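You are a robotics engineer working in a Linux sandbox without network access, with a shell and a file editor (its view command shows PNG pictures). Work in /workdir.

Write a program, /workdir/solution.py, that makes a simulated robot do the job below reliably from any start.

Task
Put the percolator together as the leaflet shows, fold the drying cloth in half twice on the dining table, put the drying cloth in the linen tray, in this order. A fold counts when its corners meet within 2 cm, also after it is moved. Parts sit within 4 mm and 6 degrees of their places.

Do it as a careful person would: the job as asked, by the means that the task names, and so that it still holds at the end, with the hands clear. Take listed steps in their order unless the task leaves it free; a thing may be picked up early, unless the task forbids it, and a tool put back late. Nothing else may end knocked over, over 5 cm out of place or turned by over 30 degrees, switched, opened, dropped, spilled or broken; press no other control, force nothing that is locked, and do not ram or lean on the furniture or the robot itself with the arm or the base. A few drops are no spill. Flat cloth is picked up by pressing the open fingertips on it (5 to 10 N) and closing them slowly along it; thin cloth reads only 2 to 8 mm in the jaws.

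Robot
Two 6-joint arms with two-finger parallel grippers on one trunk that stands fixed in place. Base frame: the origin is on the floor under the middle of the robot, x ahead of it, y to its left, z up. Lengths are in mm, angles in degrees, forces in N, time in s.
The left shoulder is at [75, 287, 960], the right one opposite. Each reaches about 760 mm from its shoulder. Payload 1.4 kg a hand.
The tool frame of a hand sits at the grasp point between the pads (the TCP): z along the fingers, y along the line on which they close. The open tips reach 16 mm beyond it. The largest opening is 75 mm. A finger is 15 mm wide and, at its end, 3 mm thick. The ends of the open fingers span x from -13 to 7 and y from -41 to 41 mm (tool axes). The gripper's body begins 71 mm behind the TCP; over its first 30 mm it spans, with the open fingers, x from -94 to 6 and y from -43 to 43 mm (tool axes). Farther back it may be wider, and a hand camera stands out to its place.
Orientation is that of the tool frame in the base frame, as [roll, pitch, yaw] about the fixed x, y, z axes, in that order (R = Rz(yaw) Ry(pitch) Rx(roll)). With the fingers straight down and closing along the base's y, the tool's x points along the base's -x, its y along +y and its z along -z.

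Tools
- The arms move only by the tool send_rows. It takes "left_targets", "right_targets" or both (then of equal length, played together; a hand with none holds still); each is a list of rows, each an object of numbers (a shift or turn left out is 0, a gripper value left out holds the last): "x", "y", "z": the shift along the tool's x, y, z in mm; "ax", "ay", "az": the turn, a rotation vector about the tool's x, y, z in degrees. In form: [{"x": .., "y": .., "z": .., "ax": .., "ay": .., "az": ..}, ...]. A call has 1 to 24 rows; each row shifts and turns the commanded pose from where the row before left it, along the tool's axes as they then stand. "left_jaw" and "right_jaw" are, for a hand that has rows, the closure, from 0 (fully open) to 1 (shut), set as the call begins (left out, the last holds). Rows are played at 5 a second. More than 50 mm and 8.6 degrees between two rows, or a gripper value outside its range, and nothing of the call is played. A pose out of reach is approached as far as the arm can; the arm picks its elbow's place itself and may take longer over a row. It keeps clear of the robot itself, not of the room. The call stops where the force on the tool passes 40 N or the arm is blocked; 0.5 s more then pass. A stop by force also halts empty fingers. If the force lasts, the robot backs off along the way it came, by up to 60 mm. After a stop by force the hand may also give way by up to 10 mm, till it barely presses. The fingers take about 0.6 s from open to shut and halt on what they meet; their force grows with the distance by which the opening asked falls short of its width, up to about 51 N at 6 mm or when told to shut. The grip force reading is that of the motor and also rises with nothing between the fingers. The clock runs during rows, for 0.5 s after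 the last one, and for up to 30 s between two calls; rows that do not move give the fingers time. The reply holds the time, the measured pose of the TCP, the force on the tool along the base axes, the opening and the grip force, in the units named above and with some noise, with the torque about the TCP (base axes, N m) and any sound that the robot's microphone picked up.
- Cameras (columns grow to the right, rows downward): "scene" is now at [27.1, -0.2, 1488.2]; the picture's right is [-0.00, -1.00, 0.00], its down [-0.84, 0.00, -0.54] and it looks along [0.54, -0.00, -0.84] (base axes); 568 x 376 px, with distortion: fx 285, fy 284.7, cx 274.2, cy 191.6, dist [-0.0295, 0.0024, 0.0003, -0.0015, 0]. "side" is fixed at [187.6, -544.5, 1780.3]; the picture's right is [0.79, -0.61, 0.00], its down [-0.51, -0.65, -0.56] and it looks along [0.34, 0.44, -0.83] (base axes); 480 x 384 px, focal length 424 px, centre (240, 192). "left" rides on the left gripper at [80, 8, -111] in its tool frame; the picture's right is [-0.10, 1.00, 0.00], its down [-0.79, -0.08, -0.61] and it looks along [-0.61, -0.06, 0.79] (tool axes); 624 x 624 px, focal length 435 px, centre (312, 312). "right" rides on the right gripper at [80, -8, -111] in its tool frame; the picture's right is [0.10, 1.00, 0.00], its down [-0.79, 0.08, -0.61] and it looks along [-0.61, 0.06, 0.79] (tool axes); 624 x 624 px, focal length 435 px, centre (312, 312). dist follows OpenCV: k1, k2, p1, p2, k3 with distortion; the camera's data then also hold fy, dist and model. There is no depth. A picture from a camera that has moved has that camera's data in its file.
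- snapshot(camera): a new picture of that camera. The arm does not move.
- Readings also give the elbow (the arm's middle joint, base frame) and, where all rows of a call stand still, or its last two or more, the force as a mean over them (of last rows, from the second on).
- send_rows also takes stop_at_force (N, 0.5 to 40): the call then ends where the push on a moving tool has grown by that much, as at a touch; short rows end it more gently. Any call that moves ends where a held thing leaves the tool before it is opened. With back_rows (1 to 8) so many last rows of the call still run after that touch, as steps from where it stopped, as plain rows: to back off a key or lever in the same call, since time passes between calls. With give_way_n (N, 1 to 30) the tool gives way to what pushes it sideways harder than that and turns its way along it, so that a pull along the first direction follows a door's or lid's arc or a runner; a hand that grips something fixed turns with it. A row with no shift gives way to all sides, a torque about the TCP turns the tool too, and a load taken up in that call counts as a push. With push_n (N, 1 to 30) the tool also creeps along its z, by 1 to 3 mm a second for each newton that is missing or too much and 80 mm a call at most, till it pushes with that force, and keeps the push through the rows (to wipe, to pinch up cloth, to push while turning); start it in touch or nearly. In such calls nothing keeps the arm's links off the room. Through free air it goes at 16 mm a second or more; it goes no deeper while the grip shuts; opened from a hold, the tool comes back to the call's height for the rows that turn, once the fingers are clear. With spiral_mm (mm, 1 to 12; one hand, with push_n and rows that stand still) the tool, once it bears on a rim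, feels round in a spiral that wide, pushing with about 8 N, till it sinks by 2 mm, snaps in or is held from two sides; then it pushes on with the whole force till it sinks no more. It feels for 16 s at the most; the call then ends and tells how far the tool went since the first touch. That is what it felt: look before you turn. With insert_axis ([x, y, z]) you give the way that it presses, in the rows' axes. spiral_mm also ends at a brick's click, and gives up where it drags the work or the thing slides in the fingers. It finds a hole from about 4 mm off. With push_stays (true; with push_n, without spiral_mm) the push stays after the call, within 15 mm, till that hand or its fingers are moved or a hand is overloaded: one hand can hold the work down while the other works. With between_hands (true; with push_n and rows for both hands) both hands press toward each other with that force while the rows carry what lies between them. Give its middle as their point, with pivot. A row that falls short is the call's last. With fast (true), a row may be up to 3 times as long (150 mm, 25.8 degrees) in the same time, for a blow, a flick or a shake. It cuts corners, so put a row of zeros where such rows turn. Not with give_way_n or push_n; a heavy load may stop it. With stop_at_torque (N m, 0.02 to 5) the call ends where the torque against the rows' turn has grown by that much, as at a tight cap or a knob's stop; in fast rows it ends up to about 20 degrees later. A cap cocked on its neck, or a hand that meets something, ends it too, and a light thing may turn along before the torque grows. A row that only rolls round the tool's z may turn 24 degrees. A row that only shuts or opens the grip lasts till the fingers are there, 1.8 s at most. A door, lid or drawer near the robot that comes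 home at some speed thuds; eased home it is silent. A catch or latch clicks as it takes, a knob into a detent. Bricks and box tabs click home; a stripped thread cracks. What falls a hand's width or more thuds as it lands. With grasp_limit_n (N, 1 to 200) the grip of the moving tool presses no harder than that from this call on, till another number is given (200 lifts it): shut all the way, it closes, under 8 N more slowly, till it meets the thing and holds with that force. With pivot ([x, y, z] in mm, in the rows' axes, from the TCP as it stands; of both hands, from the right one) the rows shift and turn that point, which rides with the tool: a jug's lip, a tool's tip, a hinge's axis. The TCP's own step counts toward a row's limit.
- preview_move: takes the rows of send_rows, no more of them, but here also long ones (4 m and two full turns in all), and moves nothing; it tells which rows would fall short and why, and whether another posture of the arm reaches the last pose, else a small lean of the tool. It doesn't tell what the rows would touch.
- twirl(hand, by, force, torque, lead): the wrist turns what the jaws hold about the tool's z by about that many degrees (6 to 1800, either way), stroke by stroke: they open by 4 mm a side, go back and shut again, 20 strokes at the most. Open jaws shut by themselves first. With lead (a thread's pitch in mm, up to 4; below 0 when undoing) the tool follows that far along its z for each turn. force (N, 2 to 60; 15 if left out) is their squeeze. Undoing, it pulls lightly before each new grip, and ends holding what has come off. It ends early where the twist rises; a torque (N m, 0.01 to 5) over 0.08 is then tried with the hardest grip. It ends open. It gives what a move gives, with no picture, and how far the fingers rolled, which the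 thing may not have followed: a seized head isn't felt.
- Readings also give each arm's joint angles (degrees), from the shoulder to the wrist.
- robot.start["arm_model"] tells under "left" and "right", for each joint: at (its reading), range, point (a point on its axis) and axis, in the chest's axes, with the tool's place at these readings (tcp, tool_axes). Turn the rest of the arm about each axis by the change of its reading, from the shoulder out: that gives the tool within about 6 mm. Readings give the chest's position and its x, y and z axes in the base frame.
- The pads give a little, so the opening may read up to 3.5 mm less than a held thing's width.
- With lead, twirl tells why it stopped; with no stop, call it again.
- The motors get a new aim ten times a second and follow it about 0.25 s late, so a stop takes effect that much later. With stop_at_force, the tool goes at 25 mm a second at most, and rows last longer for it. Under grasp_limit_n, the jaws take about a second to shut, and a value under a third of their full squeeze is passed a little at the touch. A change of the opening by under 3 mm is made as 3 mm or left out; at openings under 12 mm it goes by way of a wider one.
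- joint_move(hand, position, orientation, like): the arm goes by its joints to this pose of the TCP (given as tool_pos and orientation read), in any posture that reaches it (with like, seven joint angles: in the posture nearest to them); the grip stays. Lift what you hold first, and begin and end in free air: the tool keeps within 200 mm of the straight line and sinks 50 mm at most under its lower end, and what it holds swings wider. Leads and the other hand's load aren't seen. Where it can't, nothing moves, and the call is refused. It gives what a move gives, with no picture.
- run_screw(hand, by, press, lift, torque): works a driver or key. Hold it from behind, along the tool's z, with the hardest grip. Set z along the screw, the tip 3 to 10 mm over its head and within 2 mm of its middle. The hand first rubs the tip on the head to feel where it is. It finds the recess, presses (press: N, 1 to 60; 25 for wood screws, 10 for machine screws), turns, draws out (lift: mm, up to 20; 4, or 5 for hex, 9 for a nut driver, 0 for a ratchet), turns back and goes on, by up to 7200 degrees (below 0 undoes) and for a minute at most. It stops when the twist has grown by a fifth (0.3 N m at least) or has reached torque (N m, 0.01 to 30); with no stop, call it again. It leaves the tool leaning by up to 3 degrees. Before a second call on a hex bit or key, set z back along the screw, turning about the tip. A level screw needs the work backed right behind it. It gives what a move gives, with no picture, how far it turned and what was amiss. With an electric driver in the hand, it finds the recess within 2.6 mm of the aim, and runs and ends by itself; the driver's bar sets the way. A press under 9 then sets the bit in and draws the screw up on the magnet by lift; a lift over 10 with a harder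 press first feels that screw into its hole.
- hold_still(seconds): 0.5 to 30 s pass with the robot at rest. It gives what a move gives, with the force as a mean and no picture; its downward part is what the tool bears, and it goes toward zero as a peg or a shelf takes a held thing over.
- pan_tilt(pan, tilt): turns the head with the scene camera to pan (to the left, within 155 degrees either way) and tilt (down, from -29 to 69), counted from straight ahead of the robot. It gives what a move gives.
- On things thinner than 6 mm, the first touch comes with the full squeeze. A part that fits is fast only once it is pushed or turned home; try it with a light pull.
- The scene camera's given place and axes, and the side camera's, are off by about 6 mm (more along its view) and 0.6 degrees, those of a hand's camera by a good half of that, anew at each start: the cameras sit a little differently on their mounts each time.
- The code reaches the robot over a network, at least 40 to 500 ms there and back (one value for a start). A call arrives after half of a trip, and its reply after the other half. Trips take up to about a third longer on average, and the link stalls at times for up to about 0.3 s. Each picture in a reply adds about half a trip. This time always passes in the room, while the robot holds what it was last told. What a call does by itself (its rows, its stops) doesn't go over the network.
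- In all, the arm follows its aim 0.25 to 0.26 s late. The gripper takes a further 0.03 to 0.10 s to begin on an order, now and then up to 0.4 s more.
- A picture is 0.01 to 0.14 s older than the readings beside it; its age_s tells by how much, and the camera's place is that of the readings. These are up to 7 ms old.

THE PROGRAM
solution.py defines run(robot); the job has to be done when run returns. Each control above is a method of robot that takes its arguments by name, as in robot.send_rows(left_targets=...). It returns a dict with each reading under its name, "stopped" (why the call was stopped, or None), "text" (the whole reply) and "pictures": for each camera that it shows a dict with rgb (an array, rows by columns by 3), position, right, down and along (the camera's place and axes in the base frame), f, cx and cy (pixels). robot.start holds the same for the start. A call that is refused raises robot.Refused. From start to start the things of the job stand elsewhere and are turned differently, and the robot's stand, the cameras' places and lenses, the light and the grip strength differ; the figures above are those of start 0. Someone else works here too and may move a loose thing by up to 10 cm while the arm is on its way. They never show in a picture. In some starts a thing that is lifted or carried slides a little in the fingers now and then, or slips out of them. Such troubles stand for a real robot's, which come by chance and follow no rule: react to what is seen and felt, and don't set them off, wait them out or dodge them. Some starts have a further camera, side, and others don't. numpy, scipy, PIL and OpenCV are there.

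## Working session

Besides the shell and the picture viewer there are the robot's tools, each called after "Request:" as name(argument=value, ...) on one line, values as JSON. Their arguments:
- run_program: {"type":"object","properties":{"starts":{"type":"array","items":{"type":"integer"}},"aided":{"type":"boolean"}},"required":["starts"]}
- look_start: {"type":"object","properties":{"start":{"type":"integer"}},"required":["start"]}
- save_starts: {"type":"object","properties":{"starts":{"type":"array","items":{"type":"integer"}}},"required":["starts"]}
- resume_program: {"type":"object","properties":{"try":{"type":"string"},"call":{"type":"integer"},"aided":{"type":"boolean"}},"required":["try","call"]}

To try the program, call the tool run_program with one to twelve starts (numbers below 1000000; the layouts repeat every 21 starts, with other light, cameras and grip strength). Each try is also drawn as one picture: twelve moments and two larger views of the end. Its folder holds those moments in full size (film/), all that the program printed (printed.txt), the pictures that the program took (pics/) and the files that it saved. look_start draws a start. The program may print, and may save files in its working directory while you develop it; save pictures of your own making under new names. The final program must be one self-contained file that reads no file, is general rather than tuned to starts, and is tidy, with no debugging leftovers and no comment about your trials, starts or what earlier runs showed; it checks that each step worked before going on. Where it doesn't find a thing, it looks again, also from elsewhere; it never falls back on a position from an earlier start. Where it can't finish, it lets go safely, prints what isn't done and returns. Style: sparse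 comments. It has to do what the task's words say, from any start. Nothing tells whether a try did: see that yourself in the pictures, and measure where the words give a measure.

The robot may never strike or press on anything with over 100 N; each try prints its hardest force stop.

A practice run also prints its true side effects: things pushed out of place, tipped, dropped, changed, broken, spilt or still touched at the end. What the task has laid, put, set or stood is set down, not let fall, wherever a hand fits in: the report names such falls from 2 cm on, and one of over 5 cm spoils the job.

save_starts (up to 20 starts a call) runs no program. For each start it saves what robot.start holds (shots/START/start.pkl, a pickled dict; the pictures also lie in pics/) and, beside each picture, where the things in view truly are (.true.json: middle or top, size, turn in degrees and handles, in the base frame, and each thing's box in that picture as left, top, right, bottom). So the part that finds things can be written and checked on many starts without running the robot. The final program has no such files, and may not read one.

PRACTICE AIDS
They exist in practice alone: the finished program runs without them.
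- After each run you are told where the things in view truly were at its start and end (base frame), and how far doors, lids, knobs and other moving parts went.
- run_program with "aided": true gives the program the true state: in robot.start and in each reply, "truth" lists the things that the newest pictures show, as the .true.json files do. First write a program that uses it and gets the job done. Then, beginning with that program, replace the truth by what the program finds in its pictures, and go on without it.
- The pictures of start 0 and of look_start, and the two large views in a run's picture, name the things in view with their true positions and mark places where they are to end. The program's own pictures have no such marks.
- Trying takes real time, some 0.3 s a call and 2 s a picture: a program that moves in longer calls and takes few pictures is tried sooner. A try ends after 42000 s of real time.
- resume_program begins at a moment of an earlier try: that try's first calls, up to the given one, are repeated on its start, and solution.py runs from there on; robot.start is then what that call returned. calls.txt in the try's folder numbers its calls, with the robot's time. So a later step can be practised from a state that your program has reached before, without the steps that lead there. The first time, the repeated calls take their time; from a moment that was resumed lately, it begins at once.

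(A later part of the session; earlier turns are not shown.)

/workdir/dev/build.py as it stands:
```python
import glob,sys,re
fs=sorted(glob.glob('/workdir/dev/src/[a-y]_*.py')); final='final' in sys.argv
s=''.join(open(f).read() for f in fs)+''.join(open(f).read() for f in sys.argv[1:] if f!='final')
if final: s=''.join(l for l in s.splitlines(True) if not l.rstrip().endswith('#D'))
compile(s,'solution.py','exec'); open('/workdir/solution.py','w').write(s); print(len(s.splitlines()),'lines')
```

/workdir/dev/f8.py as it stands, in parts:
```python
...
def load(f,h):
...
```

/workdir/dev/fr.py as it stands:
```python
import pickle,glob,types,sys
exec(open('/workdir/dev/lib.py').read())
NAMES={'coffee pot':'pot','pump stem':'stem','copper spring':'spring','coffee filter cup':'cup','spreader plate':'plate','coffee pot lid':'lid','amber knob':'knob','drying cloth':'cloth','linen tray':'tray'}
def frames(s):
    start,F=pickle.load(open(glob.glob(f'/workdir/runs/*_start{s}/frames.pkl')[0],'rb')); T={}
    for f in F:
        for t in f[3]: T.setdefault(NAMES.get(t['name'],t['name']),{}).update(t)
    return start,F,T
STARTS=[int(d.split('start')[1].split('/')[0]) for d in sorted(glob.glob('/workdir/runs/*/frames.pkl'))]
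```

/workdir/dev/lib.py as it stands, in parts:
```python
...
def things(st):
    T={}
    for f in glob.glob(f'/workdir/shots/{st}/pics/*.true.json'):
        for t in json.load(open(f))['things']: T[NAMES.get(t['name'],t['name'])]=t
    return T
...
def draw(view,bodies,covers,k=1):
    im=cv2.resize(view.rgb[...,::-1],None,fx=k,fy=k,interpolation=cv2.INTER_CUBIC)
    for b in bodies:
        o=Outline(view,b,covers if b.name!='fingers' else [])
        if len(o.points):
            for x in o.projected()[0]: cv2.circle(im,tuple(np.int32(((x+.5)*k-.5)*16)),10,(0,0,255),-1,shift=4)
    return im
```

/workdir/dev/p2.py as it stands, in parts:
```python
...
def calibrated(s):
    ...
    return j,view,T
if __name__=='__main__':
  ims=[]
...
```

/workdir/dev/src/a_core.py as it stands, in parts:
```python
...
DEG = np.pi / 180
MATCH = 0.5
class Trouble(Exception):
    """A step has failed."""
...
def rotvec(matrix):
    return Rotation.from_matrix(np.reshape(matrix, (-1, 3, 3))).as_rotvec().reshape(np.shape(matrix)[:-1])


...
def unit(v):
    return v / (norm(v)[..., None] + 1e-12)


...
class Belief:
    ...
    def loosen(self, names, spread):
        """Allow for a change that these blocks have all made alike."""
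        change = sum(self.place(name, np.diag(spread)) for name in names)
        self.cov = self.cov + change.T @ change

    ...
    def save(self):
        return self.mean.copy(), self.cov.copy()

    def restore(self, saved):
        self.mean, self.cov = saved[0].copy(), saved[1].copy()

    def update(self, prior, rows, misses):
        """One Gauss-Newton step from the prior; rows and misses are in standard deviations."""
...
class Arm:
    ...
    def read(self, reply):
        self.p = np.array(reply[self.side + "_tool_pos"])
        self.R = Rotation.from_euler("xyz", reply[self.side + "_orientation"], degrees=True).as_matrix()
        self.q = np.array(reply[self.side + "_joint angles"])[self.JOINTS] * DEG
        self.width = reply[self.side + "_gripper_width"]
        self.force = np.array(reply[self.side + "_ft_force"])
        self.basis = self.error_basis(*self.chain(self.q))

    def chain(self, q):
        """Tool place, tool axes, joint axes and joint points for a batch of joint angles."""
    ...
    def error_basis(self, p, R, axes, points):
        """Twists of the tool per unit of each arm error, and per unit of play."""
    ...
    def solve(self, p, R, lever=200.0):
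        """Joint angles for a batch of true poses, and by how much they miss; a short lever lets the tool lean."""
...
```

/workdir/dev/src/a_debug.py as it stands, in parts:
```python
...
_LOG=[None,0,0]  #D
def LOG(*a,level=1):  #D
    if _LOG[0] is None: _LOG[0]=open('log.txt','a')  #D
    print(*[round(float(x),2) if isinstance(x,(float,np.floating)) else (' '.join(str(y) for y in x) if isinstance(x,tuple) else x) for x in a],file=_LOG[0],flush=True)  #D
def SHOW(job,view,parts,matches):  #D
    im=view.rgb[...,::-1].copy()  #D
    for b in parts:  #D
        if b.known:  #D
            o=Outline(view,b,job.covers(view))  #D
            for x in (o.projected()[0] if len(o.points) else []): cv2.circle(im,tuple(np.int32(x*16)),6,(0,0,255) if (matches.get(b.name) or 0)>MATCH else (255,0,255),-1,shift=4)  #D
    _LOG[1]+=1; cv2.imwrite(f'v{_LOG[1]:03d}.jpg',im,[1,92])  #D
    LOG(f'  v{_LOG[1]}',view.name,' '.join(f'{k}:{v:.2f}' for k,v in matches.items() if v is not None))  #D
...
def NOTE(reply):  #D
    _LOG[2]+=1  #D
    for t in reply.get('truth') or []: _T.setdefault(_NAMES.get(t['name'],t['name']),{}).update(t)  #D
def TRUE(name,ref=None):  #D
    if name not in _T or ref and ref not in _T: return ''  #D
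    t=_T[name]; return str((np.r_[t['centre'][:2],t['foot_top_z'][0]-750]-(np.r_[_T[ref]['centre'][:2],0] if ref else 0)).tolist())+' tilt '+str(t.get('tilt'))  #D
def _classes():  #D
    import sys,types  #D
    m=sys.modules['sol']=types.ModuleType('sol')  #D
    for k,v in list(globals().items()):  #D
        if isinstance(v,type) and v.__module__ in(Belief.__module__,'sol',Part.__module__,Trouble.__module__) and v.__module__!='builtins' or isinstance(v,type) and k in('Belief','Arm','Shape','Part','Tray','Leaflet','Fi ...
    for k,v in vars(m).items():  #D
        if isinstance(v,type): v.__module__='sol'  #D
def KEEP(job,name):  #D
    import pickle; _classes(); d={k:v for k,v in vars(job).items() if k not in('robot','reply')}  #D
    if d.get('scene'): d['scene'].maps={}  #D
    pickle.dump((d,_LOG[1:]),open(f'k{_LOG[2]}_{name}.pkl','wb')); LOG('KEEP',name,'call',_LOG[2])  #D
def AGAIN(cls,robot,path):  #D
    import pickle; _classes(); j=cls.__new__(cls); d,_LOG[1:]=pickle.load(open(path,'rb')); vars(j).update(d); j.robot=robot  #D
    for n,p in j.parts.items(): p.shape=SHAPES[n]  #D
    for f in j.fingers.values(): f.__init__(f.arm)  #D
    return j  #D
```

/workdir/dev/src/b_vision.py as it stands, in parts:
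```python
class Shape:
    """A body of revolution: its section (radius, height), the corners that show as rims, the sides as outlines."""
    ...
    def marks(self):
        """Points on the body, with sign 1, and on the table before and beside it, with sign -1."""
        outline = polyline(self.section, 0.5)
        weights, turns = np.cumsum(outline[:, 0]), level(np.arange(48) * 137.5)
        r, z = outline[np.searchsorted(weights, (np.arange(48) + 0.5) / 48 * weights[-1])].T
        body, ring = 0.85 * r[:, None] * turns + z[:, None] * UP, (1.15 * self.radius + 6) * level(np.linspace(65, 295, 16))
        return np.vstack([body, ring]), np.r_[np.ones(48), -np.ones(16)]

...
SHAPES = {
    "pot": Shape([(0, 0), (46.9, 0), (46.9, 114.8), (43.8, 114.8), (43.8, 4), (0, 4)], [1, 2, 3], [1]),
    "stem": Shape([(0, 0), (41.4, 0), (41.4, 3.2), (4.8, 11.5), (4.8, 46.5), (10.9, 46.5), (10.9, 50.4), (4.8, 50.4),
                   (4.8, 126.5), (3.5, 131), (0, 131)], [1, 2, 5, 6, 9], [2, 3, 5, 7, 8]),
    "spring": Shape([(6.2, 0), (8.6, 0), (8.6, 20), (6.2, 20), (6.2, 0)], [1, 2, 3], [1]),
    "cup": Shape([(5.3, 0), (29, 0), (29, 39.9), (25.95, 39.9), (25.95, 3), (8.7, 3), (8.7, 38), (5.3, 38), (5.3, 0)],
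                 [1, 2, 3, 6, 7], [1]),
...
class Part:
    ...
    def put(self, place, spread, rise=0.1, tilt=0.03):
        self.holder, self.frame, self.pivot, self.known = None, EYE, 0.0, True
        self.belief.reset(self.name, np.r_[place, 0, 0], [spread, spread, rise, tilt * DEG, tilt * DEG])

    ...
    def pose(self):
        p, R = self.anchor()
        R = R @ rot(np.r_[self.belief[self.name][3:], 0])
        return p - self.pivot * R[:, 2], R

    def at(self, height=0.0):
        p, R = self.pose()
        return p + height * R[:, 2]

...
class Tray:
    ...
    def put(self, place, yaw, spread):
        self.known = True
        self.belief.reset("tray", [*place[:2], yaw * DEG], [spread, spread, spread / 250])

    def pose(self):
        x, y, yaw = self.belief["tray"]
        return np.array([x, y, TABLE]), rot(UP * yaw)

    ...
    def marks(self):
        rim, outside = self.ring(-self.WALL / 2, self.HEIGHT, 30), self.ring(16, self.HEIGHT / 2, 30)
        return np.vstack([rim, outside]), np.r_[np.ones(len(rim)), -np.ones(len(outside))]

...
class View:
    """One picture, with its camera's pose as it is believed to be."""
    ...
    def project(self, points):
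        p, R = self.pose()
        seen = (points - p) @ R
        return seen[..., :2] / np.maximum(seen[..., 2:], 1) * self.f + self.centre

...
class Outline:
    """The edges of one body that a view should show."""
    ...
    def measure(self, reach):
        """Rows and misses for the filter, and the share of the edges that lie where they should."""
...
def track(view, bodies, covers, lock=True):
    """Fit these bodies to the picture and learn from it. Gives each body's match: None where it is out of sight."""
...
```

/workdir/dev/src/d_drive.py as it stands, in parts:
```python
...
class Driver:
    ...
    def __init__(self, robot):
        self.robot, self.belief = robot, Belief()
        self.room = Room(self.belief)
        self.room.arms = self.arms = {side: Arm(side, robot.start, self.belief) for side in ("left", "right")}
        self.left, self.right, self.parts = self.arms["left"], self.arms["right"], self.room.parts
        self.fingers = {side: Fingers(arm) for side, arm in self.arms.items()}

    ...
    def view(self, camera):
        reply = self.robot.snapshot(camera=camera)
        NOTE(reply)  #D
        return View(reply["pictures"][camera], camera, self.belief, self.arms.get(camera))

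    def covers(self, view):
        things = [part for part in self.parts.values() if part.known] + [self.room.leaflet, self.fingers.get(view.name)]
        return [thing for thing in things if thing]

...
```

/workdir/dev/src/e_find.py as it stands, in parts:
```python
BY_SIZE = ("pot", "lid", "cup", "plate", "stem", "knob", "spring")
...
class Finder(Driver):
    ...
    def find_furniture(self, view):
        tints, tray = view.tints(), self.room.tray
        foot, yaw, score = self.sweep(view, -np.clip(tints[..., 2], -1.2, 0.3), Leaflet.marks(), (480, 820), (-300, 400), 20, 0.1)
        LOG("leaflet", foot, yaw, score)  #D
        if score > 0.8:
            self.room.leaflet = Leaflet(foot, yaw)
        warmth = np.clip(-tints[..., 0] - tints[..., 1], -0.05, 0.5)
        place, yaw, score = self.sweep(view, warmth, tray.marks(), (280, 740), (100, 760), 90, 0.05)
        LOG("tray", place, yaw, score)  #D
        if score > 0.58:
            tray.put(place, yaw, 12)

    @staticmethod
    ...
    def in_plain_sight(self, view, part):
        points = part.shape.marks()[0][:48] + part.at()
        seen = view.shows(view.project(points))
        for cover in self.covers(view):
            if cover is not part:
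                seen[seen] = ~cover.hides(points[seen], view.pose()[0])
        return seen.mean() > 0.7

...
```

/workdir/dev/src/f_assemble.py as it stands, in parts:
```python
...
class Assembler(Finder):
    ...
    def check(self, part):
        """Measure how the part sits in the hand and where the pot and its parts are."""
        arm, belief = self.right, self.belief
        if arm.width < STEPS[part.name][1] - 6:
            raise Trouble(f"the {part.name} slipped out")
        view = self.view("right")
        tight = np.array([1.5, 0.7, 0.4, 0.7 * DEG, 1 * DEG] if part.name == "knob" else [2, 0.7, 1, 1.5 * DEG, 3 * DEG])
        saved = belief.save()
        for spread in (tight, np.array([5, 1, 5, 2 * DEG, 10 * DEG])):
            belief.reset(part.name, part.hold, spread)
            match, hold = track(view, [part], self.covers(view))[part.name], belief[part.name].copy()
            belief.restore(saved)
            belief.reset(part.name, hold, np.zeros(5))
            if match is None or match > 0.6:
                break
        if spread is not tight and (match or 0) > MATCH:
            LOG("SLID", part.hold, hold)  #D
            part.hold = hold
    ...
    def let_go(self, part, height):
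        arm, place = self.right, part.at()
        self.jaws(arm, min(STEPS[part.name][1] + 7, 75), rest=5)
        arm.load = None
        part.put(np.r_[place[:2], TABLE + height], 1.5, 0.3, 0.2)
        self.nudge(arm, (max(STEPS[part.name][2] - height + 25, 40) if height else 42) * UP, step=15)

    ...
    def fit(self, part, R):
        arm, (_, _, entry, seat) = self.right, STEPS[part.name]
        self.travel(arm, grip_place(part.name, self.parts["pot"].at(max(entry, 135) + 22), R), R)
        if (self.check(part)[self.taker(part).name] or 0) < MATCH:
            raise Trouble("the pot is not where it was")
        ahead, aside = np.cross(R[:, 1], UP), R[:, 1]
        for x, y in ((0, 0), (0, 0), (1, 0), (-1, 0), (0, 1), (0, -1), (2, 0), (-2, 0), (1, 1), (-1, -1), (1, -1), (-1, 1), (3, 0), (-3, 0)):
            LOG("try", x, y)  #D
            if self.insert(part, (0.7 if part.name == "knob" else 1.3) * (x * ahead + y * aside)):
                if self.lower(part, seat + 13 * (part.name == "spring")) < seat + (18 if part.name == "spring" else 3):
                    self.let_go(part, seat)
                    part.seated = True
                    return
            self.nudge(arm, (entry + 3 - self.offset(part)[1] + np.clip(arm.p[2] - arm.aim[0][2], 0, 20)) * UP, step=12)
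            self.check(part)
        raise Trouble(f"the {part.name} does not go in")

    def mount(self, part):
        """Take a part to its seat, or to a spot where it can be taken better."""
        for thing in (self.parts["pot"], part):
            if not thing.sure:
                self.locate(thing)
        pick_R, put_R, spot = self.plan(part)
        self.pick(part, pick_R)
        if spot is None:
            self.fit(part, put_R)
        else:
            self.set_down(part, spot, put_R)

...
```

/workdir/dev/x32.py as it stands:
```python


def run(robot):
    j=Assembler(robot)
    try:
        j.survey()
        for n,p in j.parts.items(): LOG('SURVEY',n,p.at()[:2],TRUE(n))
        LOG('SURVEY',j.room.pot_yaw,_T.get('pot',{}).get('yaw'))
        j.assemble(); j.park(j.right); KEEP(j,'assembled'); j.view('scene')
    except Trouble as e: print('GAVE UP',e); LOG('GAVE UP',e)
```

View /workdir/pics/m.png

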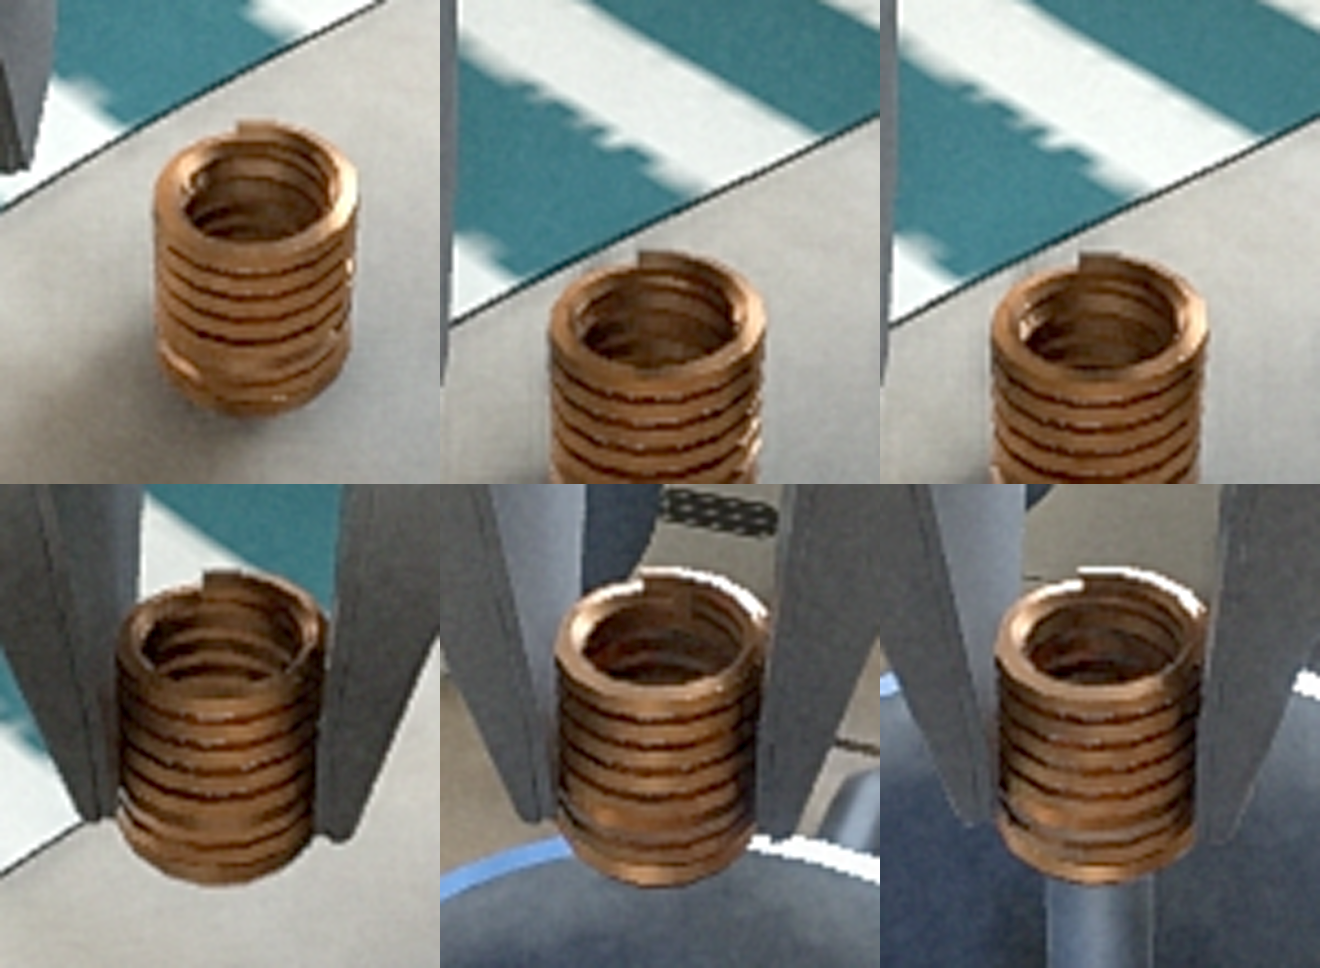

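```bash
cd /workdir/dev; cat > p8.py <<'E'
from p2 import *
import json,copy
def nominal_q(arm,p,R):
    q=arm.q.copy()
    for k in range(60):
        p0,R0,axes,points=arm.chain(q); miss=np.r_[p-p0,200*rotvec(R@R0.T)]
        J=np.concatenate([np.cross(axes,p0-points),200*axes],-1); st=np.linalg.solve(J@J.T+10*np.eye(6),J@miss); q=q+st/max(1,abs(st).max()/.3)
    return q
def picview(j,path,width=None):
    m=json.load(open(path+'.json')); m['rgb']=cv2.imread(path+'.png')[...,::-1]; side=path.split('_')[-1]; arm=j.arms.get(side)
    v=View(m,side,j.belief,arm)
    if arm:
        arm.q=nominal_q(arm,arm.p,arm.R); arm.basis=arm.error_basis(*arm.chain(arm.q))
        if width: arm.width=width
    return v
def data():
    out=[]
    for s in STARTS:
        j,view,T=calibrated(s); F=frames(s)[1]
        for k in range(7,len(F)):
            if F[k][0]!='right': continue
            v=view(k); track(v,[j.parts[n] for n in('pot','lid','cup','plate','stem','knob') if j.parts[n].known],j.covers(v))
            if len(Outline(v,j.parts['spring'],j.covers(v)).points)>30:
                jj,vv=copy.deepcopy((j,v),{id(sh):sh for sh in SHAPES.values()}); out.append((s,k,jj,vv,np.r_[T['spring']['centre'][:2],750]))
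    d='/workdir/runs/089_start3/'; j=AGAIN(Assembler,None,d+'k63_spring.pkl')
    for k in (81,72,74,76,85,87,90):
        v=picview(j,d+f'pics/{k:03d}_right',36.8); track(v,[j.parts[n] for n in('pot','lid','plate')],j.covers(v))
        jj,vv=copy.deepcopy((j,v),{id(sh):sh for sh in SHAPES.values()}); out.append((3,k,jj,vv,j.parts['spring'].at()))
    return out
def rounded(R,H,w,z0=0):
    c=w*.293
    return Shape([(R-w,z0),(R-c,z0+c),(R,z0+w),(R,H-w),(R-c,H-c),(R-w,H),(R-2*w+c,H-c),(R-2*w,H-w),(R-2*w,z0+w),(R-w,z0)],[-1,-2,-3,-4,-5,-6,-7],[2])
if __name__=='__main__':
    D=data(); print(len(D))
    for name,sh in [('old',SHAPES['spring'])]+[((R,H,w),rounded(R,H,w)) for R in (7.9,8.15,8.4) for H in (18,19,20) for w in (1.0,1.3)]:
        ms=[];es=[]
        for s,k,j,v,t in D:
            sv=j.belief.save(); p=j.parts['spring']; p.shape=sh; p.put(t,3); m=track(v,[p],j.covers(v))['spring'] or 0; e=(p.at()-t)[:2]; a=unit((t-v.pose()[0])[:2]); es.append([e@a,e[1]*a[0]-e[0]*a[1]]); ms.append(m); j.belief.restore(sv)
        ms=np.array(ms); es=np.array(es); print(name,ms[:-7].mean().round(3),ms[:-7].min().round(2),es[:-7].mean(0),es[:-7].std(0),ms[-7:],es[-7:,0])
E
time python3 p8.py
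```

```text
22
old 0.765 0.6 [-0.52  0.26] [0.38 0.52] [0.83 0.64 0.61 0.52 0.6  0.59 0.52] [ 0.71  0.25  0.03 -0.34  0.28  0.23  0.47]
(7.9, 18, 1.0) 0.822 0.66 [-0.08  0.15] [0.69 0.73] [0.7  0.58 0.54 0.51 0.57 0.56 0.52] [0.83 1.06 1.09 1.08 1.07 1.12 0.3 ]
(7.9, 18, 1.3) 0.812 0.58 [-0.07  0.19] [0.7  0.59] [0.77 0.63 0.48 0.55 0.42 0.42 0.6 ] [0.65 0.61 0.   0.94 0.   0.   0.94]
(7.9, 19, 1.0) 0.834 0.63 [-0.34  0.14] [0.54 0.65] [0.73 0.69 0.52 0.54 0.44 0.54 0.64] [0.61 0.57 0.46 0.39 0.   0.38 0.4 ]
(7.9, 19, 1.3) 0.853 0.68 [-0.44  0.15] [0.54 0.66] [0.68 0.65 0.6  0.65 0.63 0.63 0.66] [0.43 0.46 0.26 0.2  0.41 0.26 0.24]
(7.9, 20, 1.0) 0.859 0.68 [-0.8   0.19] [0.63 0.61] [0.8  0.63 0.64 0.68 0.6  0.6  0.61] [0.41 0.35 0.21 0.06 0.36 0.24 0.03]
(7.9, 20, 1.3) 0.848 0.71 [-1.18  0.16] [0.56 0.6 ] [0.89 0.53 0.49 0.53 0.51 0.45 0.51] [ 0.24  0.23  0.   -0.12  0.2   0.   -0.12]
(8.15, 18, 1.0) 0.824 0.64 [0.14 0.16] [0.84 0.64] [0.83 0.65 0.66 0.68 0.67 0.57 0.71] [0.79 1.14 1.16 1.15 1.17 1.17 0.54]
(8.15, 18, 1.3) 0.836 0.71 [0.01 0.16] [0.68 0.57] [0.85 0.57 0.65 0.62 0.54 0.49 0.53] [0.74 1.   0.96 0.99 0.98 0.   0.96]
(8.15, 19, 1.0) 0.844 0.64 [-0.25  0.14] [0.55 0.57] [0.82 0.67 0.81 0.75 0.71 0.79 0.8 ] [0.57 0.65 0.53 0.56 0.64 0.53 0.56]
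(8.15, 19, 1.3) 0.881 0.75 [-0.36  0.23] [0.46 0.57] [0.9  0.63 0.79 0.7  0.7  0.74 0.68] [0.54 0.51 0.38 0.34 0.49 0.38 0.38]
(8.15, 20, 1.0) 0.854 0.63 [-0.63  0.23] [0.59 0.55] [0.84 0.78 0.79 0.74 0.84 0.86 0.79] [0.49 0.44 0.35 0.22 0.47 0.35 0.21]
(8.15, 20, 1.3) 0.864 0.74 [-0.94  0.25] [0.57 0.56] [0.82 0.8  0.79 0.73 0.75 0.77 0.73] [0.37 0.29 0.21 0.06 0.33 0.28 0.02]
(8.4, 18, 1.0) 0.838 0.67 [0.14 0.19] [0.67 0.57] [0.73 0.79 0.76 0.78 0.73 0.81 0.72] [0.83 1.21 1.25 1.32 1.19 1.32 0.66]
(8.4, 18, 1.3) 0.863 0.71 [-0.04  0.25] [0.68 0.54] [0.81 0.73 0.72 0.77 0.8  0.69 0.73] [0.82 1.06 1.09 1.09 1.06 1.06 0.63]
(8.4, 19, 1.0) 0.852 0.76 [-0.11  0.18] [0.67 0.57] [0.86 0.8  0.82 0.84 0.82 0.87 0.85] [0.88 0.75 0.68 0.78 0.74 0.71 0.78]
(8.4, 19, 1.3) 0.866 0.77 [-0.29  0.19] [0.54 0.55] [0.84 0.82 0.9  0.79 0.87 0.88 0.78] [0.62 0.61 0.56 0.62 0.65 0.58 0.6 ]
(8.4, 20, 1.0) 0.869 0.74 [-0.32  0.24] [0.6  0.56] [0.86 0.87 0.86 0.77 0.89 0.86 0.82] [0.7  0.6  0.53 0.45 0.62 0.53 0.45]
(8.4, 20, 1.3) 0.882 0.79 [-0.7   0.23] [0.6  0.56] [0.84 0.81 0.81 0.76 0.87 0.83 0.81] [0.48 0.42 0.34 0.3  0.45 0.37 0.3 ]
real	0m29.968s
user	0m58.104s
sys	0m0.853s
```

```bash
cd /workdir; python3 - <<'E'
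import re
p='dev/src/b_vision.py'; s=open(p).read()
s=s.replace('''    "spring": Shape([(6.2, 0), (8.6, 0), (8.6, 20), (6.2, 20), (6.2, 0)], [1, 2, 3], [1]),
''','''    "spring": Shape([(7, 0), (7.9, 0.4), (8.3, 1.3), (8.3, 18), (7.9, 18.9), (7, 19.3), (6.1, 18.9), (5.7, 18), (5.7, 1.3), (7, 0)],
                    [-1, -2, -3, -4, -5, -6, -7], [2]),
''')
open(p,'w').write(s)
import cv2
a=cv2.imread('runs/089_start3/v001.jpg'); cv2.imwrite('pics/m.png',cv2.resize(a,None,fx=2,fy=2,interpolation=cv2.INTER_CUBIC))
E
ls dev/p*.py; cat dev/p5.py | head -40
```

```text
dev/p0.py
dev/p1.py
dev/p2.py
dev/p3.py
dev/p4.py
dev/p5.py
dev/p6.py
dev/p7.py
dev/p8.py
from fr import *
PL=grid(np.arange(200,820,4),np.arange(-620,-20,4),[TABLE]).reshape(-1,3)
def cands(j,v,part,k=4):
    eye=v.pose()[0]; px=v.project(PL+part.shape.height/2*UP); P=PL[v.shows(px)&~j.room.leaflet.hides(PL+5*UP,eye)]
    like=v.likeness(part.name); P=P[sample(cv2.dilate(like*v.free(),None,iterations=4),v.project(P+part.shape.height/4*UP)[None])[0]>.4]
    if not len(P): return []
    sc=v.match(like-v.likeness('table'),part.shape.marks(),P,heading(P-eye),.8); out=[]
    for _ in range(k):
        i=sc.argmax()
        if sc[i]<.25: break
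        out.append((P[i],sc[i])); sc[norm(P-P[i])<part.shape.radius+12]=0
    return out
R={}
for s in STARTS:
    st,F,T=frames(s); j=Driver(types.SimpleNamespace(start=st)); j.busy=[]; tt=T['dining table']['top']; j.room.leaflet=Leaflet(np.array([tt[0]+100,tt[1],750]),0)
    def view(k):
        cam,rep,pic,_=F[k]; j.take(rep); return View(pic,cam,j.belief,j.arms.get(cam))
    for k in(4,5,6): track(view(k),[j.fingers['right']],[])
    for k in(0,9,7,8,10,11):
        v=view(k)
        for n,part in j.parts.items():
            for rank,(p,sc) in enumerate(cands(j,v,part)):
                sv=j.belief.save(); part.put(p,5); m=track(v,[part],j.covers(v))[n]; N=len(Outline(v,part,j.covers(v)).points); d=norm(part.at()[:2]-T[n]['centre'][:2]); j.belief.restore(sv); part.known=False
                R.setdefault((n,k==0),[]).append((s,k,rank,d,sc,m or 0,N,*p[:2]))
import pickle; pickle.dump(R,open('/tmp/R.pkl','wb'))
ims=[]
for key in sorted(R,key=lambda k:k[::-1]):
    im=np.full((300,300,3),255,np.uint8); r=np.array(R[key])
    for q in np.arange(.2,1,.2): cv2.line(im,(int(q*300),0),(int(q*300),300),(220,)*3); cv2.line(im,(0,int(q*300)),(300,int(q*300)),(220,)*3)
    for x in r: cv2.circle(im,(int(x[4]*300),int(298-x[5]*295)),3,(0,160,0) if x[3]<32 else (0,0,255),-1)
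    cv2.putText(im,str(key),(30,280),0,.6,(0,0,0)); ims.append(im)
mont(ims,'/workdir/pics/m.png',5)
```

View /workdir/pics/m.png

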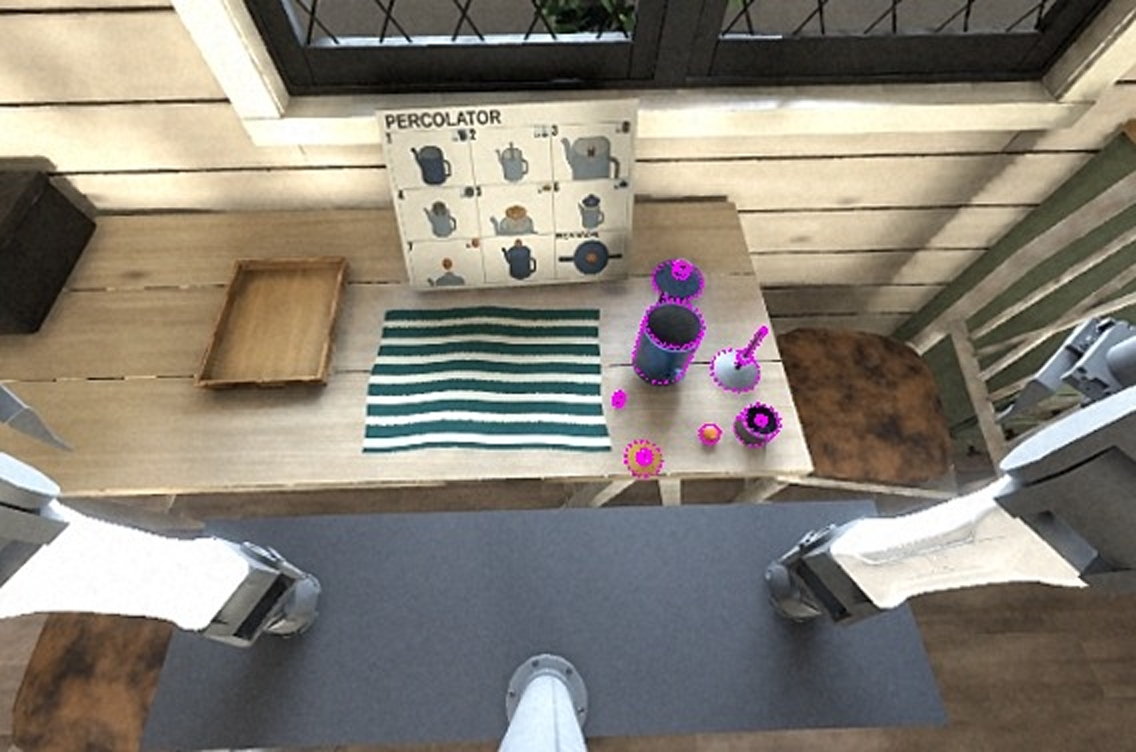

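```bash
cd /workdir/dev; python3 - <<'E'
from p8 import *
T=things(3); print({k:(t.get('centre') or t.get('top'),t.get('yaw')) for k,t in T.items() if k not in SHAPES})
d='/workdir/runs/089_start3/'; j=AGAIN(Assembler,None,d+'k19_stem.pkl'); print(j.belief['scene'][:3],j.belief['scene'][3:]/DEG)
v=j.scene; v.belief=j.belief
for n,p in j.parts.items(): print(n,Outline(v,p,j.covers(v)).measure(2)[2])
tray=j.room.tray; print(track(v,[tray],[]),j.belief['tray'])
im=draw(v,[tray]+list(j.parts.values()),j.covers(v),3)
L=j.room.leaflet; P,sg=L.marks()
for x,s in zip(v.project(P@L.R.T+L.foot),sg): cv2.circle(im,tuple(np.int32((x+.5)*3)),3,(0,255,0) if s>0 else (255,0,0),-1)
cv2.imwrite('/workdir/pics/m.png',im[100:760,250:1300])
E
```

```text
{'cloth': ([425.0, 91.0, 751.0], None), 'dining table': ([521.0, 80.0, 750.0], -90.0), 'tray': ([541.0, 474.0, 757.0], -89.0)}
[  2.1    2.14 -11.12] [ 1.1  -0.02  0.  ]
pot 0.78313255
stem 0.82894737
spring 0.9
cup 0.7647059
plate 0.9630745
lid 0.7794118
knob 1.0
{'tray': 0.5930875} [538.32 474.82   0.01]
```

View /workdir/pics/m.png

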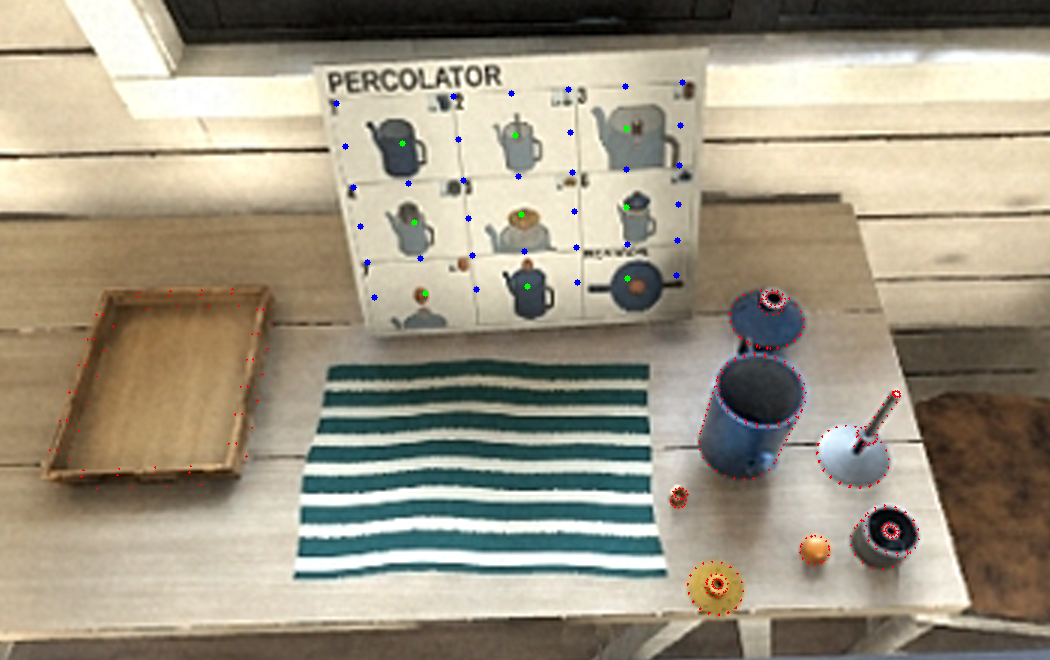

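```bash
cd /workdir; python3 - <<'E'
def sub(p,a,b):
    s=open(p).read(); assert s.count(a)==1,(p,a,s.count(a)); open(p,'w').write(s.replace(a,b))
f='dev/src/f_assemble.py'
sub(f,'''        tight = np.array([1.5, 0.7, 0.4, 0.7 * DEG, 1 * DEG] if part.name == "knob" else [2, 0.7, 1, 1.5 * DEG, 3 * DEG])
        saved = belief.save()
        for spread in (tight, np.array([5, 1, 5, 2 * DEG, 10 * DEG])):
''','''        small = part.name in ("spring", "knob")
        tight = np.array([0.5, 0.7, 0.4, 0.7 * DEG, 1 * DEG] if small else [2, 0.7, 1, 1.5 * DEG, 3 * DEG])
        saved = belief.save()
        for spread in (tight, np.array([0.7 if small else 4, 1, 5, 2 * DEG, (4 if small else 10) * DEG])):
''')
sub(f,'''                    self.let_go(part, seat)
                    part.seated = True
                    return
''','''                    self.let_go(part, seat)
                    return self.confirm(part)
''')
sub(f,'''    def mount(self, part):
''','''    def confirm(self, part):
        """Look whether a part that was let go has stayed on its seat."""
        part.seated, view = True, self.view("right")
        stack = sorted(self.stack(), key=lambda thing: BY_SIZE.index(thing.name))
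        self.belief.loosen([thing.name for thing in stack], [0.5, 0.5, 0, 0, 0])
        matches = track(view, stack, self.covers(view))
        SHOW(self, view, stack, matches)  #D
        if (matches[part.name] or 0) < MATCH and self.in_plain_sight(view, part):
            part.seated = part.sure = False
            raise Trouble(f"the {part.name} has not stayed in its place")

    def mount(self, part):
''')
f='dev/src/e_find.py'
sub(f,'if score > 0.8:','if score > 0.7:')
sub(f,'''        if score > 0.58:
            tray.put(place, yaw, 12)
''','''        if score > 0.45:
            tray.put(place, yaw, 8)
            match = track(view, [tray], [])
            LOG("tray fit", match, self.belief["tray"], TRUE("tray"))  #D
''')
f='dev/src/a_debug.py'
s=open(f).read(); i=s.index('def KEEP')
s=s[:i]+'''def _dump(obj,path):  #D
    import pickle; _classes(); ids={id(s):n for n,s in SHAPES.items()}  #D
    class P(pickle.Pickler):  #D
        def persistent_id(self,o): return ids.get(id(o))  #D
    P(open(path,'wb')).dump(obj)  #D
def _load(path):  #D
    import pickle; _classes()  #D
    class U(pickle.Unpickler):  #D
        def persistent_load(self,n): return SHAPES[n]  #D
    return U(open(path,'rb')).load()  #D
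def KEEP(job,name):  #D
    d={k:v for k,v in vars(job).items() if k not in('robot','reply')}  #D
    if d.get('scene'): d['scene'].maps={}  #D
    _dump((d,_LOG[1:]),f'k{_LOG[2]}_{name}.pkl'); LOG('KEEP',name,'call',_LOG[2])  #D
def STATE(job,camera,picture):  #D
    d={k:v for k,v in vars(job).items() if k not in('robot','reply','scene')}; _dump((d,camera,{k:v for k,v in picture.items() if k!='rgb'},dict(_T)),f's{_LOG[2]:03d}.pkl')  #D
def AGAIN(cls,robot,path):  #D
    j=cls.__new__(cls); d,_LOG[1:]=_load(path); vars(j).update(d); j.robot=robot  #D
    for n,p in j.parts.items(): p.shape=SHAPES[n]  #D
    for f in j.fingers.values(): f.__init__(f.arm)  #D
    return j  #D
'''
s=s.replace('''_LOG[1]+=1; cv2.imwrite(f'v{_LOG[1]:03d}.jpg',im,[1,92])''','''_LOG[1]=_LOG[2]; cv2.imwrite(f'v{_LOG[1]:03d}.jpg',im,[1,92])''')
open(f,'w').write(s)
sub('dev/src/d_drive.py','''        NOTE(reply)  #D
''','''        NOTE(reply); STATE(self, camera, reply["pictures"][camera])  #D
''')
E
cat >> dev/lib.py <<'E'
def at(run,call,cls=None):
    """state just before a snapshot was processed, and its view"""
    d=glob.glob(f'/workdir/runs/{run}')[0]; st,cam,pic,T=_load(f'{d}/s{call:03d}.pkl'); cls=cls or globals().get('Job') or globals().get('Folder') or Assembler; j=cls.__new__(cls); vars(j).update(st)
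    for f in j.fingers.values(): f.__init__(f.arm)
    S=sorted(glob.glob(d+'/s[0-9]*.pkl')); P=[p for p in sorted(glob.glob(d+'/pics/*.png')) if '/000_' not in p][-len(S):]
    pic['rgb']=cv2.imread(P[S.index(f'{d}/s{call:03d}.pkl')])[...,::-1]; j.T=T
    return j,View(pic,cam,j.belief,j.arms.get(cam))
E
python3 dev/build.py dev/x32.py
```

```text
1412 lines
```

Request:
run_program(starts=[3,0,7,8], aided=true)

```text
start 3: the program ran to its end; ended at 332 s after 239 calls; force stops 0; side effects: none; picture: runs/090_start3/film.png
truly, at the start (base frame, mm): coffee pot middle [438.0, -211.0, 807.0], turned -1.0 degrees; pump stem middle [419.0, -343.0, 815.0], turned 17.0 degrees; copper spring middle [367.0, -132.0, 760.0], turned 58.0 degrees; coffee filter cup middle [307.0, -347.0, 770.0], turned -134.0 degrees; spreader plate middle [263.0, -163.0, 757.0], turned 56.0 degrees; coffee pot lid middle [620.0, -271.0, 773.0], turned -24.0 degrees; amber knob middle [297.0, -271.0, 765.0], turned -108.0 degrees; drying cloth middle [425.0, 91.0, 751.0], its own corners [[276.0, -114.0, 751.0], [558.0, -116.0, 751.0], [567.0, 287.0, 751.0], [285.0, 289.0, 751.0]], 100% lying open; dining table top [521.0, 80.0, 750.0], turned -90.0 degrees; linen tray top [541.0, 474.0, 757.0], turned -89.0 degrees
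truly, at the end (base frame, mm): coffee pot middle [438.0, -211.0, 807.0], turned -1.0 degrees; pump stem middle [439.0, -212.0, 819.0], turned 38.0 degrees; copper spring middle [439.0, -213.0, 815.0], turned 34.0 degrees; coffee filter cup middle [438.0, -213.0, 845.0], turned -109.0 degrees; spreader plate middle [439.0, -212.0, 872.0], turned 14.0 degrees; coffee pot lid middle [439.0, -211.0, 881.0], turned -14.0 degrees; amber knob middle [440.0, -211.0, 910.0], turned -51.0 degrees; drying cloth middle [425.0, 91.0, 751.0], its own corners [[276.0, -114.0, 751.0], [558.0, -116.0, 751.0], [567.0, 287.0, 751.0], [285.0, 289.0, 751.0]], 100% lying open; dining table top [521.0, 80.0, 750.0], turned -90.0 degrees; linen tray top [541.0, 474.0, 757.0], turned -89.0 degrees; linen tray middle [541.0, 474.0, 765.0], turned -89.0 degrees

start 0: the program ran to its end; ended at 400 s after 250 calls; force stops 0; side effects: none; picture: runs/090_start0/film.png
truly, at the start (base frame, mm): coffee pot middle [544.0, -252.0, 807.0], turned 20.0 degrees; pump stem middle [502.0, -402.0, 815.0], turned -65.0 degrees; copper spring middle [732.0, -223.0, 760.0], turned 150.0 degrees; coffee filter cup middle [314.0, -327.0, 770.0], turned -10.0 degrees; spreader plate middle [393.0, -233.0, 757.0], turned -92.0 degrees; coffee pot lid middle [647.0, -412.0, 773.0], turned -112.0 degrees; amber knob middle [399.0, -338.0, 765.0], turned 63.0 degrees; drying cloth middle [493.0, 45.0, 751.0], its own corners [[339.0, -155.0, 751.0], [619.0, -165.0, 751.0], [641.0, 237.0, 751.0], [359.0, 247.0, 751.0]], 100% lying open; dining table top [571.0, 30.0, 750.0], turned -90.0 degrees; linen tray top [539.0, 421.0, 757.0], turned -98.0 degrees
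truly, at the end (base frame, mm): coffee pot middle [544.0, -252.0, 807.0], turned 20.0 degrees; pump stem middle [545.0, -252.0, 819.0], turned -46.0 degrees; copper spring middle [544.0, -252.0, 815.0], turned 112.0 degrees; coffee filter cup middle [545.0, -252.0, 845.0], turned 24.0 degrees; spreader plate middle [544.0, -252.0, 872.0], turned -108.0 degrees; coffee pot lid middle [546.0, -253.0, 881.0], turned -96.0 degrees; amber knob middle [546.0, -253.0, 910.0], turned 86.0 degrees; drying cloth middle [493.0, 45.0, 751.0], its own corners [[339.0, -155.0, 751.0], [619.0, -165.0, 751.0], [641.0, 237.0, 751.0], [359.0, 247.0, 751.0]], 100% lying open; dining table top [571.0, 30.0, 750.0], turned -90.0 degrees; linen tray top [539.0, 421.0, 757.0], turned -98.0 degrees; linen tray middle [539.0, 421.0, 765.0], turned -98.0 degrees

start 7: the program ran to its end; ended at 600 s after 394 calls; force stops 0; side effects: none; picture: runs/090_start7/film.png
truly, at the start (base frame, mm): coffee pot middle [507.0, -241.0, 807.0], turned 8.0 degrees; pump stem middle [419.0, -374.0, 815.0], turned -141.0 degrees; copper spring middle [511.0, -331.0, 760.0], turned -95.0 degrees; coffee filter cup middle [290.0, -418.0, 770.0], turned 31.0 degrees; spreader plate middle [337.0, -225.0, 757.0], turned -59.0 degrees; coffee pot lid middle [678.0, -346.0, 773.0], turned -96.0 degrees; amber knob middle [310.0, -342.0, 765.0], turned -154.0 degrees; drying cloth middle [425.0, 41.0, 751.0], its own corners [[276.0, -164.0, 751.0], [558.0, -166.0, 751.0], [567.0, 237.0, 751.0], [285.0, 239.0, 751.0]], 100% lying open; dining table top [521.0, 30.0, 750.0], turned -90.0 degrees; linen tray top [513.0, 429.0, 757.0], turned -82.0 degrees
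truly, at the end (base frame, mm): coffee pot middle [508.0, -241.0, 807.0], turned 8.0 degrees; pump stem middle [507.0, -242.0, 819.0], turned -121.0 degrees; copper spring middle [506.0, -242.0, 815.0], turned -84.0 degrees; coffee filter cup middle [507.0, -242.0, 845.0], turned 65.0 degrees; spreader plate middle [507.0, -242.0, 872.0], turned -86.0 degrees; coffee pot lid middle [510.0, -241.0, 881.0], turned -85.0 degrees; amber knob middle [511.0, -241.0, 910.0], turned -136.0 degrees; drying cloth middle [425.0, 41.0, 751.0], its own corners [[276.0, -164.0, 751.0], [558.0, -166.0, 751.0], [567.0, 237.0, 751.0], [285.0, 239.0, 751.0]], 100% lying open; dining table top [521.0, 30.0, 750.0], turned -90.0 degrees; linen tray top [513.0, 429.0, 757.0], turned -82.0 degrees; linen tray middle [513.0, 429.0, 765.0], turned -82.0 degrees

start 8: the program ran to its end; ended at 422 s after 317 calls; force stops 0; side effects: none; picture: runs/090_start8/film.png
truly, at the start (base frame, mm): coffee pot middle [490.0, -292.0, 807.0], turned 0.0 degrees; pump stem middle [509.0, -425.0, 815.0], turned -64.0 degrees; copper spring middle [624.0, -312.0, 760.0], turned 56.0 degrees; coffee filter cup middle [337.0, -428.0, 770.0], turned -3.0 degrees; spreader plate middle [353.0, -271.0, 757.0], turned -86.0 degrees; coffee pot lid middle [744.0, -415.0, 773.0], turned -176.0 degrees; amber knob middle [342.0, -354.0, 765.0], turned -100.0 degrees; drying cloth middle [452.0, -20.0, 751.0], its own corners [[303.0, -224.0, 751.0], [584.0, -227.0, 751.0], [595.0, 175.0, 751.0], [313.0, 179.0, 751.0]], 100% lying open; dining table top [571.0, -20.0, 750.0], turned -90.0 degrees; linen tray top [471.0, 368.0, 757.0], turned -84.0 degrees
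truly, at the end (base frame, mm): coffee pot middle [490.0, -292.0, 807.0], turned 0.0 degrees; pump stem middle [493.0, -293.0, 819.0], turned -48.0 degrees; copper spring middle [494.0, -293.0, 815.0], turned 113.0 degrees; coffee filter cup middle [494.0, -293.0, 845.0], turned 18.0 degrees; spreader plate middle [561.0, -421.0, 757.0], turned 144.0 degrees; coffee pot lid middle [744.0, -415.0, 773.0], turned -176.0 degrees; amber knob middle [342.0, -354.0, 765.0], turned -100.0 degrees; drying cloth middle [452.0, -20.0, 751.0], its own corners [[303.0, -224.0, 751.0], [584.0, -227.0, 751.0], [595.0, 175.0, 751.0], [313.0, 179.0, 751.0]], 100% lying open; dining table top [571.0, -20.0, 750.0], turned -90.0 degrees; linen tray top [471.0, 368.0, 757.0], turned -84.0 degrees; leaflet middle [756.0, -60.0, 883.0], turned -91.0 degrees; linen tray middle [471.0, 368.0, 765.0], turned -84.0 degrees
GAVE UP the plate is not in its place
```

```bash
cd /workdir; cat > ev.sh <<'E'
#!/bin/bash
# events of the given run dirs
for d in "$@"; do echo "== $d"; grep -E "TROUBLE|SLID|DOUBT|STOP|SHORT|RESYNC|GAVE|SEATED|staged|^try|^leaflet|^tray|${X:-zzzz}" runs/$d/log.txt | grep -v "^try 0 0" | cut -c1-${W:-130} | uniq -c | sed 's/^ *1 //' ; done
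E
chmod +x ev.sh; ./ev.sh 090_start3 090_start0 090_start7 090_start8
```

```text
== 090_start3
leaflet [609.  30. 750.] 4 0.85
tray [523. 469. 750.] 0 0.64
tray fit {'tray': 0.6490609} [516.35 470.89  -0.  ] [541.0, 474.0, 0.0] tilt 0
leaflet [606.  18. 750.] 10 0.83
tray [529. 469. 750.] 0 0.64
tray fit {'tray': 0.71293} [530.92 469.1    0.  ] [541.0, 474.0, 0.0] tilt 0
SEATED stem [-0.65 -0.4   4.25] [0.0, 0.0, 4.0] tilt 0
SEATED spring [ 0.3  -1.31 55.26] [1.0, -1.0, 55.0] tilt 0
SEATED cup [-0.48 -1.54 75.29] [0.0, -1.0, 75.0] tilt 0
TROUBLE the pot is not where it was
DOUBT lid 0.43
SEATED plate [ -0.11  -1.74 115.34] [1.0, -1.0, 115.0] tilt 0
DOUBT lid 0.3
SEATED lid [  0.37  -0.21 107.97] [1.0, 0.0, 108.0] tilt 0
SEATED knob [ -0.27  -0.94 146.49] [2.0, 0.0, 145.0] tilt 0
== 090_start0
leaflet [675.  27. 750.] 2 0.92
tray [526. 412. 750.] -8 0.82
tray fit {'tray': 0.6277593} [524.78 417.37  -0.15] [539.0, 421.0, 0.0] tilt 0
leaflet [669.  33. 750.] -2 0.9
tray [526. 418. 750.] -8 0.83
tray fit {'tray': 0.6780352} [527.69 417.77  -0.14] [539.0, 421.0, 0.0] tilt 0
SEATED stem [2.31 0.53 4.65] [4.0, 1.0, 4.0] tilt 0
plan staged 50.0 8.75 7.58 22.58 [ 492.64 -407.62  750.05]
plan staged 50.0 8.75 7.15 22.15 [ 550.93 -411.44  750.02]
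SEATED spring [-0.26  0.42 55.18] [2.0, 1.0, 55.0] tilt 0
SEATED cup [-0.6  -0.41 75.41] [1.0, 0.0, 75.0] tilt 0
TROUBLE the pot is not where it was
SEATED plate [ -1.41   0.08 115.6 ] [0.0, 0.0, 115.0] tilt 0
SEATED lid [  0.29  -0.64 107.6 ] [2.0, -1.0, 108.0] tilt 0
SEATED knob [ -1.41  -1.29 146.79] [2.0, -1.0, 145.0] tilt 0
== 090_start7
leaflet [606.  66. 750.] 0 0.93
tray [490. 430. 750.] 8 0.87
tray fit {'tray': 0.6232659} [494.72 431.61   0.15] [513.0, 429.0, 0.0] tilt 0
leaflet [627.  63. 750.] 0 0.9
tray [502. 433. 750.] 8 0.87
tray fit {'tray': 0.7315464} [504.47 431.4    0.15] [513.0, 429.0, 0.0] tilt 0
SEATED stem [9.11 2.18 4.1 ] [4.0, 1.0, 4.0] tilt 0
TROUBLE the pot is not where it was
try 1 0
try -1 0
try 0 1
try 0 -1
try 2 0
try -2 0
SEATED spring [ 2.77  0.44 55.57] [4.0, 1.0, 55.0] tilt 0
SEATED cup [-0.76 -1.09 75.7 ] [1.0, 0.0, 75.0] tilt 0
TROUBLE the pot is not where it was
try 1 0
SEATED plate [ -3.1   -2.14 115.82] [-1.0, -1.0, 115.0] tilt 0
RESYNC [ 4.99 -3.14  4.48] [ 0.16 -1.37  0.06]
SEATED lid [  0.41  -0.5  106.46] [2.0, 0.0, 108.0] tilt 0
SEATED knob [ -0.66  -0.91 146.41] [3.0, 0.0, 145.0] tilt 0
== 090_start8
leaflet [684. -66. 750.] 0 0.89
tray [484. 367. 750.] 6 0.73
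tray fit {'tray': 0.72828346} [478.5 362.8   0.1] [471.0, 368.0, 0.0] tilt 0
leaflet [678. -60. 750.] 0 0.9
tray [472. 367. 750.] 6 0.76
tray fit {'tray': 0.6789853} [472.9  366.82   0.11] [471.0, 368.0, 0.0] tilt 0
      2 DOUBT spring 0.29
DOUBT spring 0.15
leaflet [678. -57. 750.] 0 0.9
tray [472. 370. 750.] 6 0.76
tray fit {'tray': 0.6933306} [471.99 367.27   0.11] [471.0, 368.0, 0.0] tilt 0
SEATED stem [ 0.74 -0.17  4.15] [2.0, 0.0, 4.0] tilt 0
SEATED spring [ 1.67 -1.02 54.97] [3.0, 0.0, 55.0] tilt 0
SEATED cup [ 2.98 -1.56 75.03] [4.0, -1.0, 75.0] tilt 0
      7 TROUBLE the pot is not where it was
GAVE UP the plate is not in its place
```

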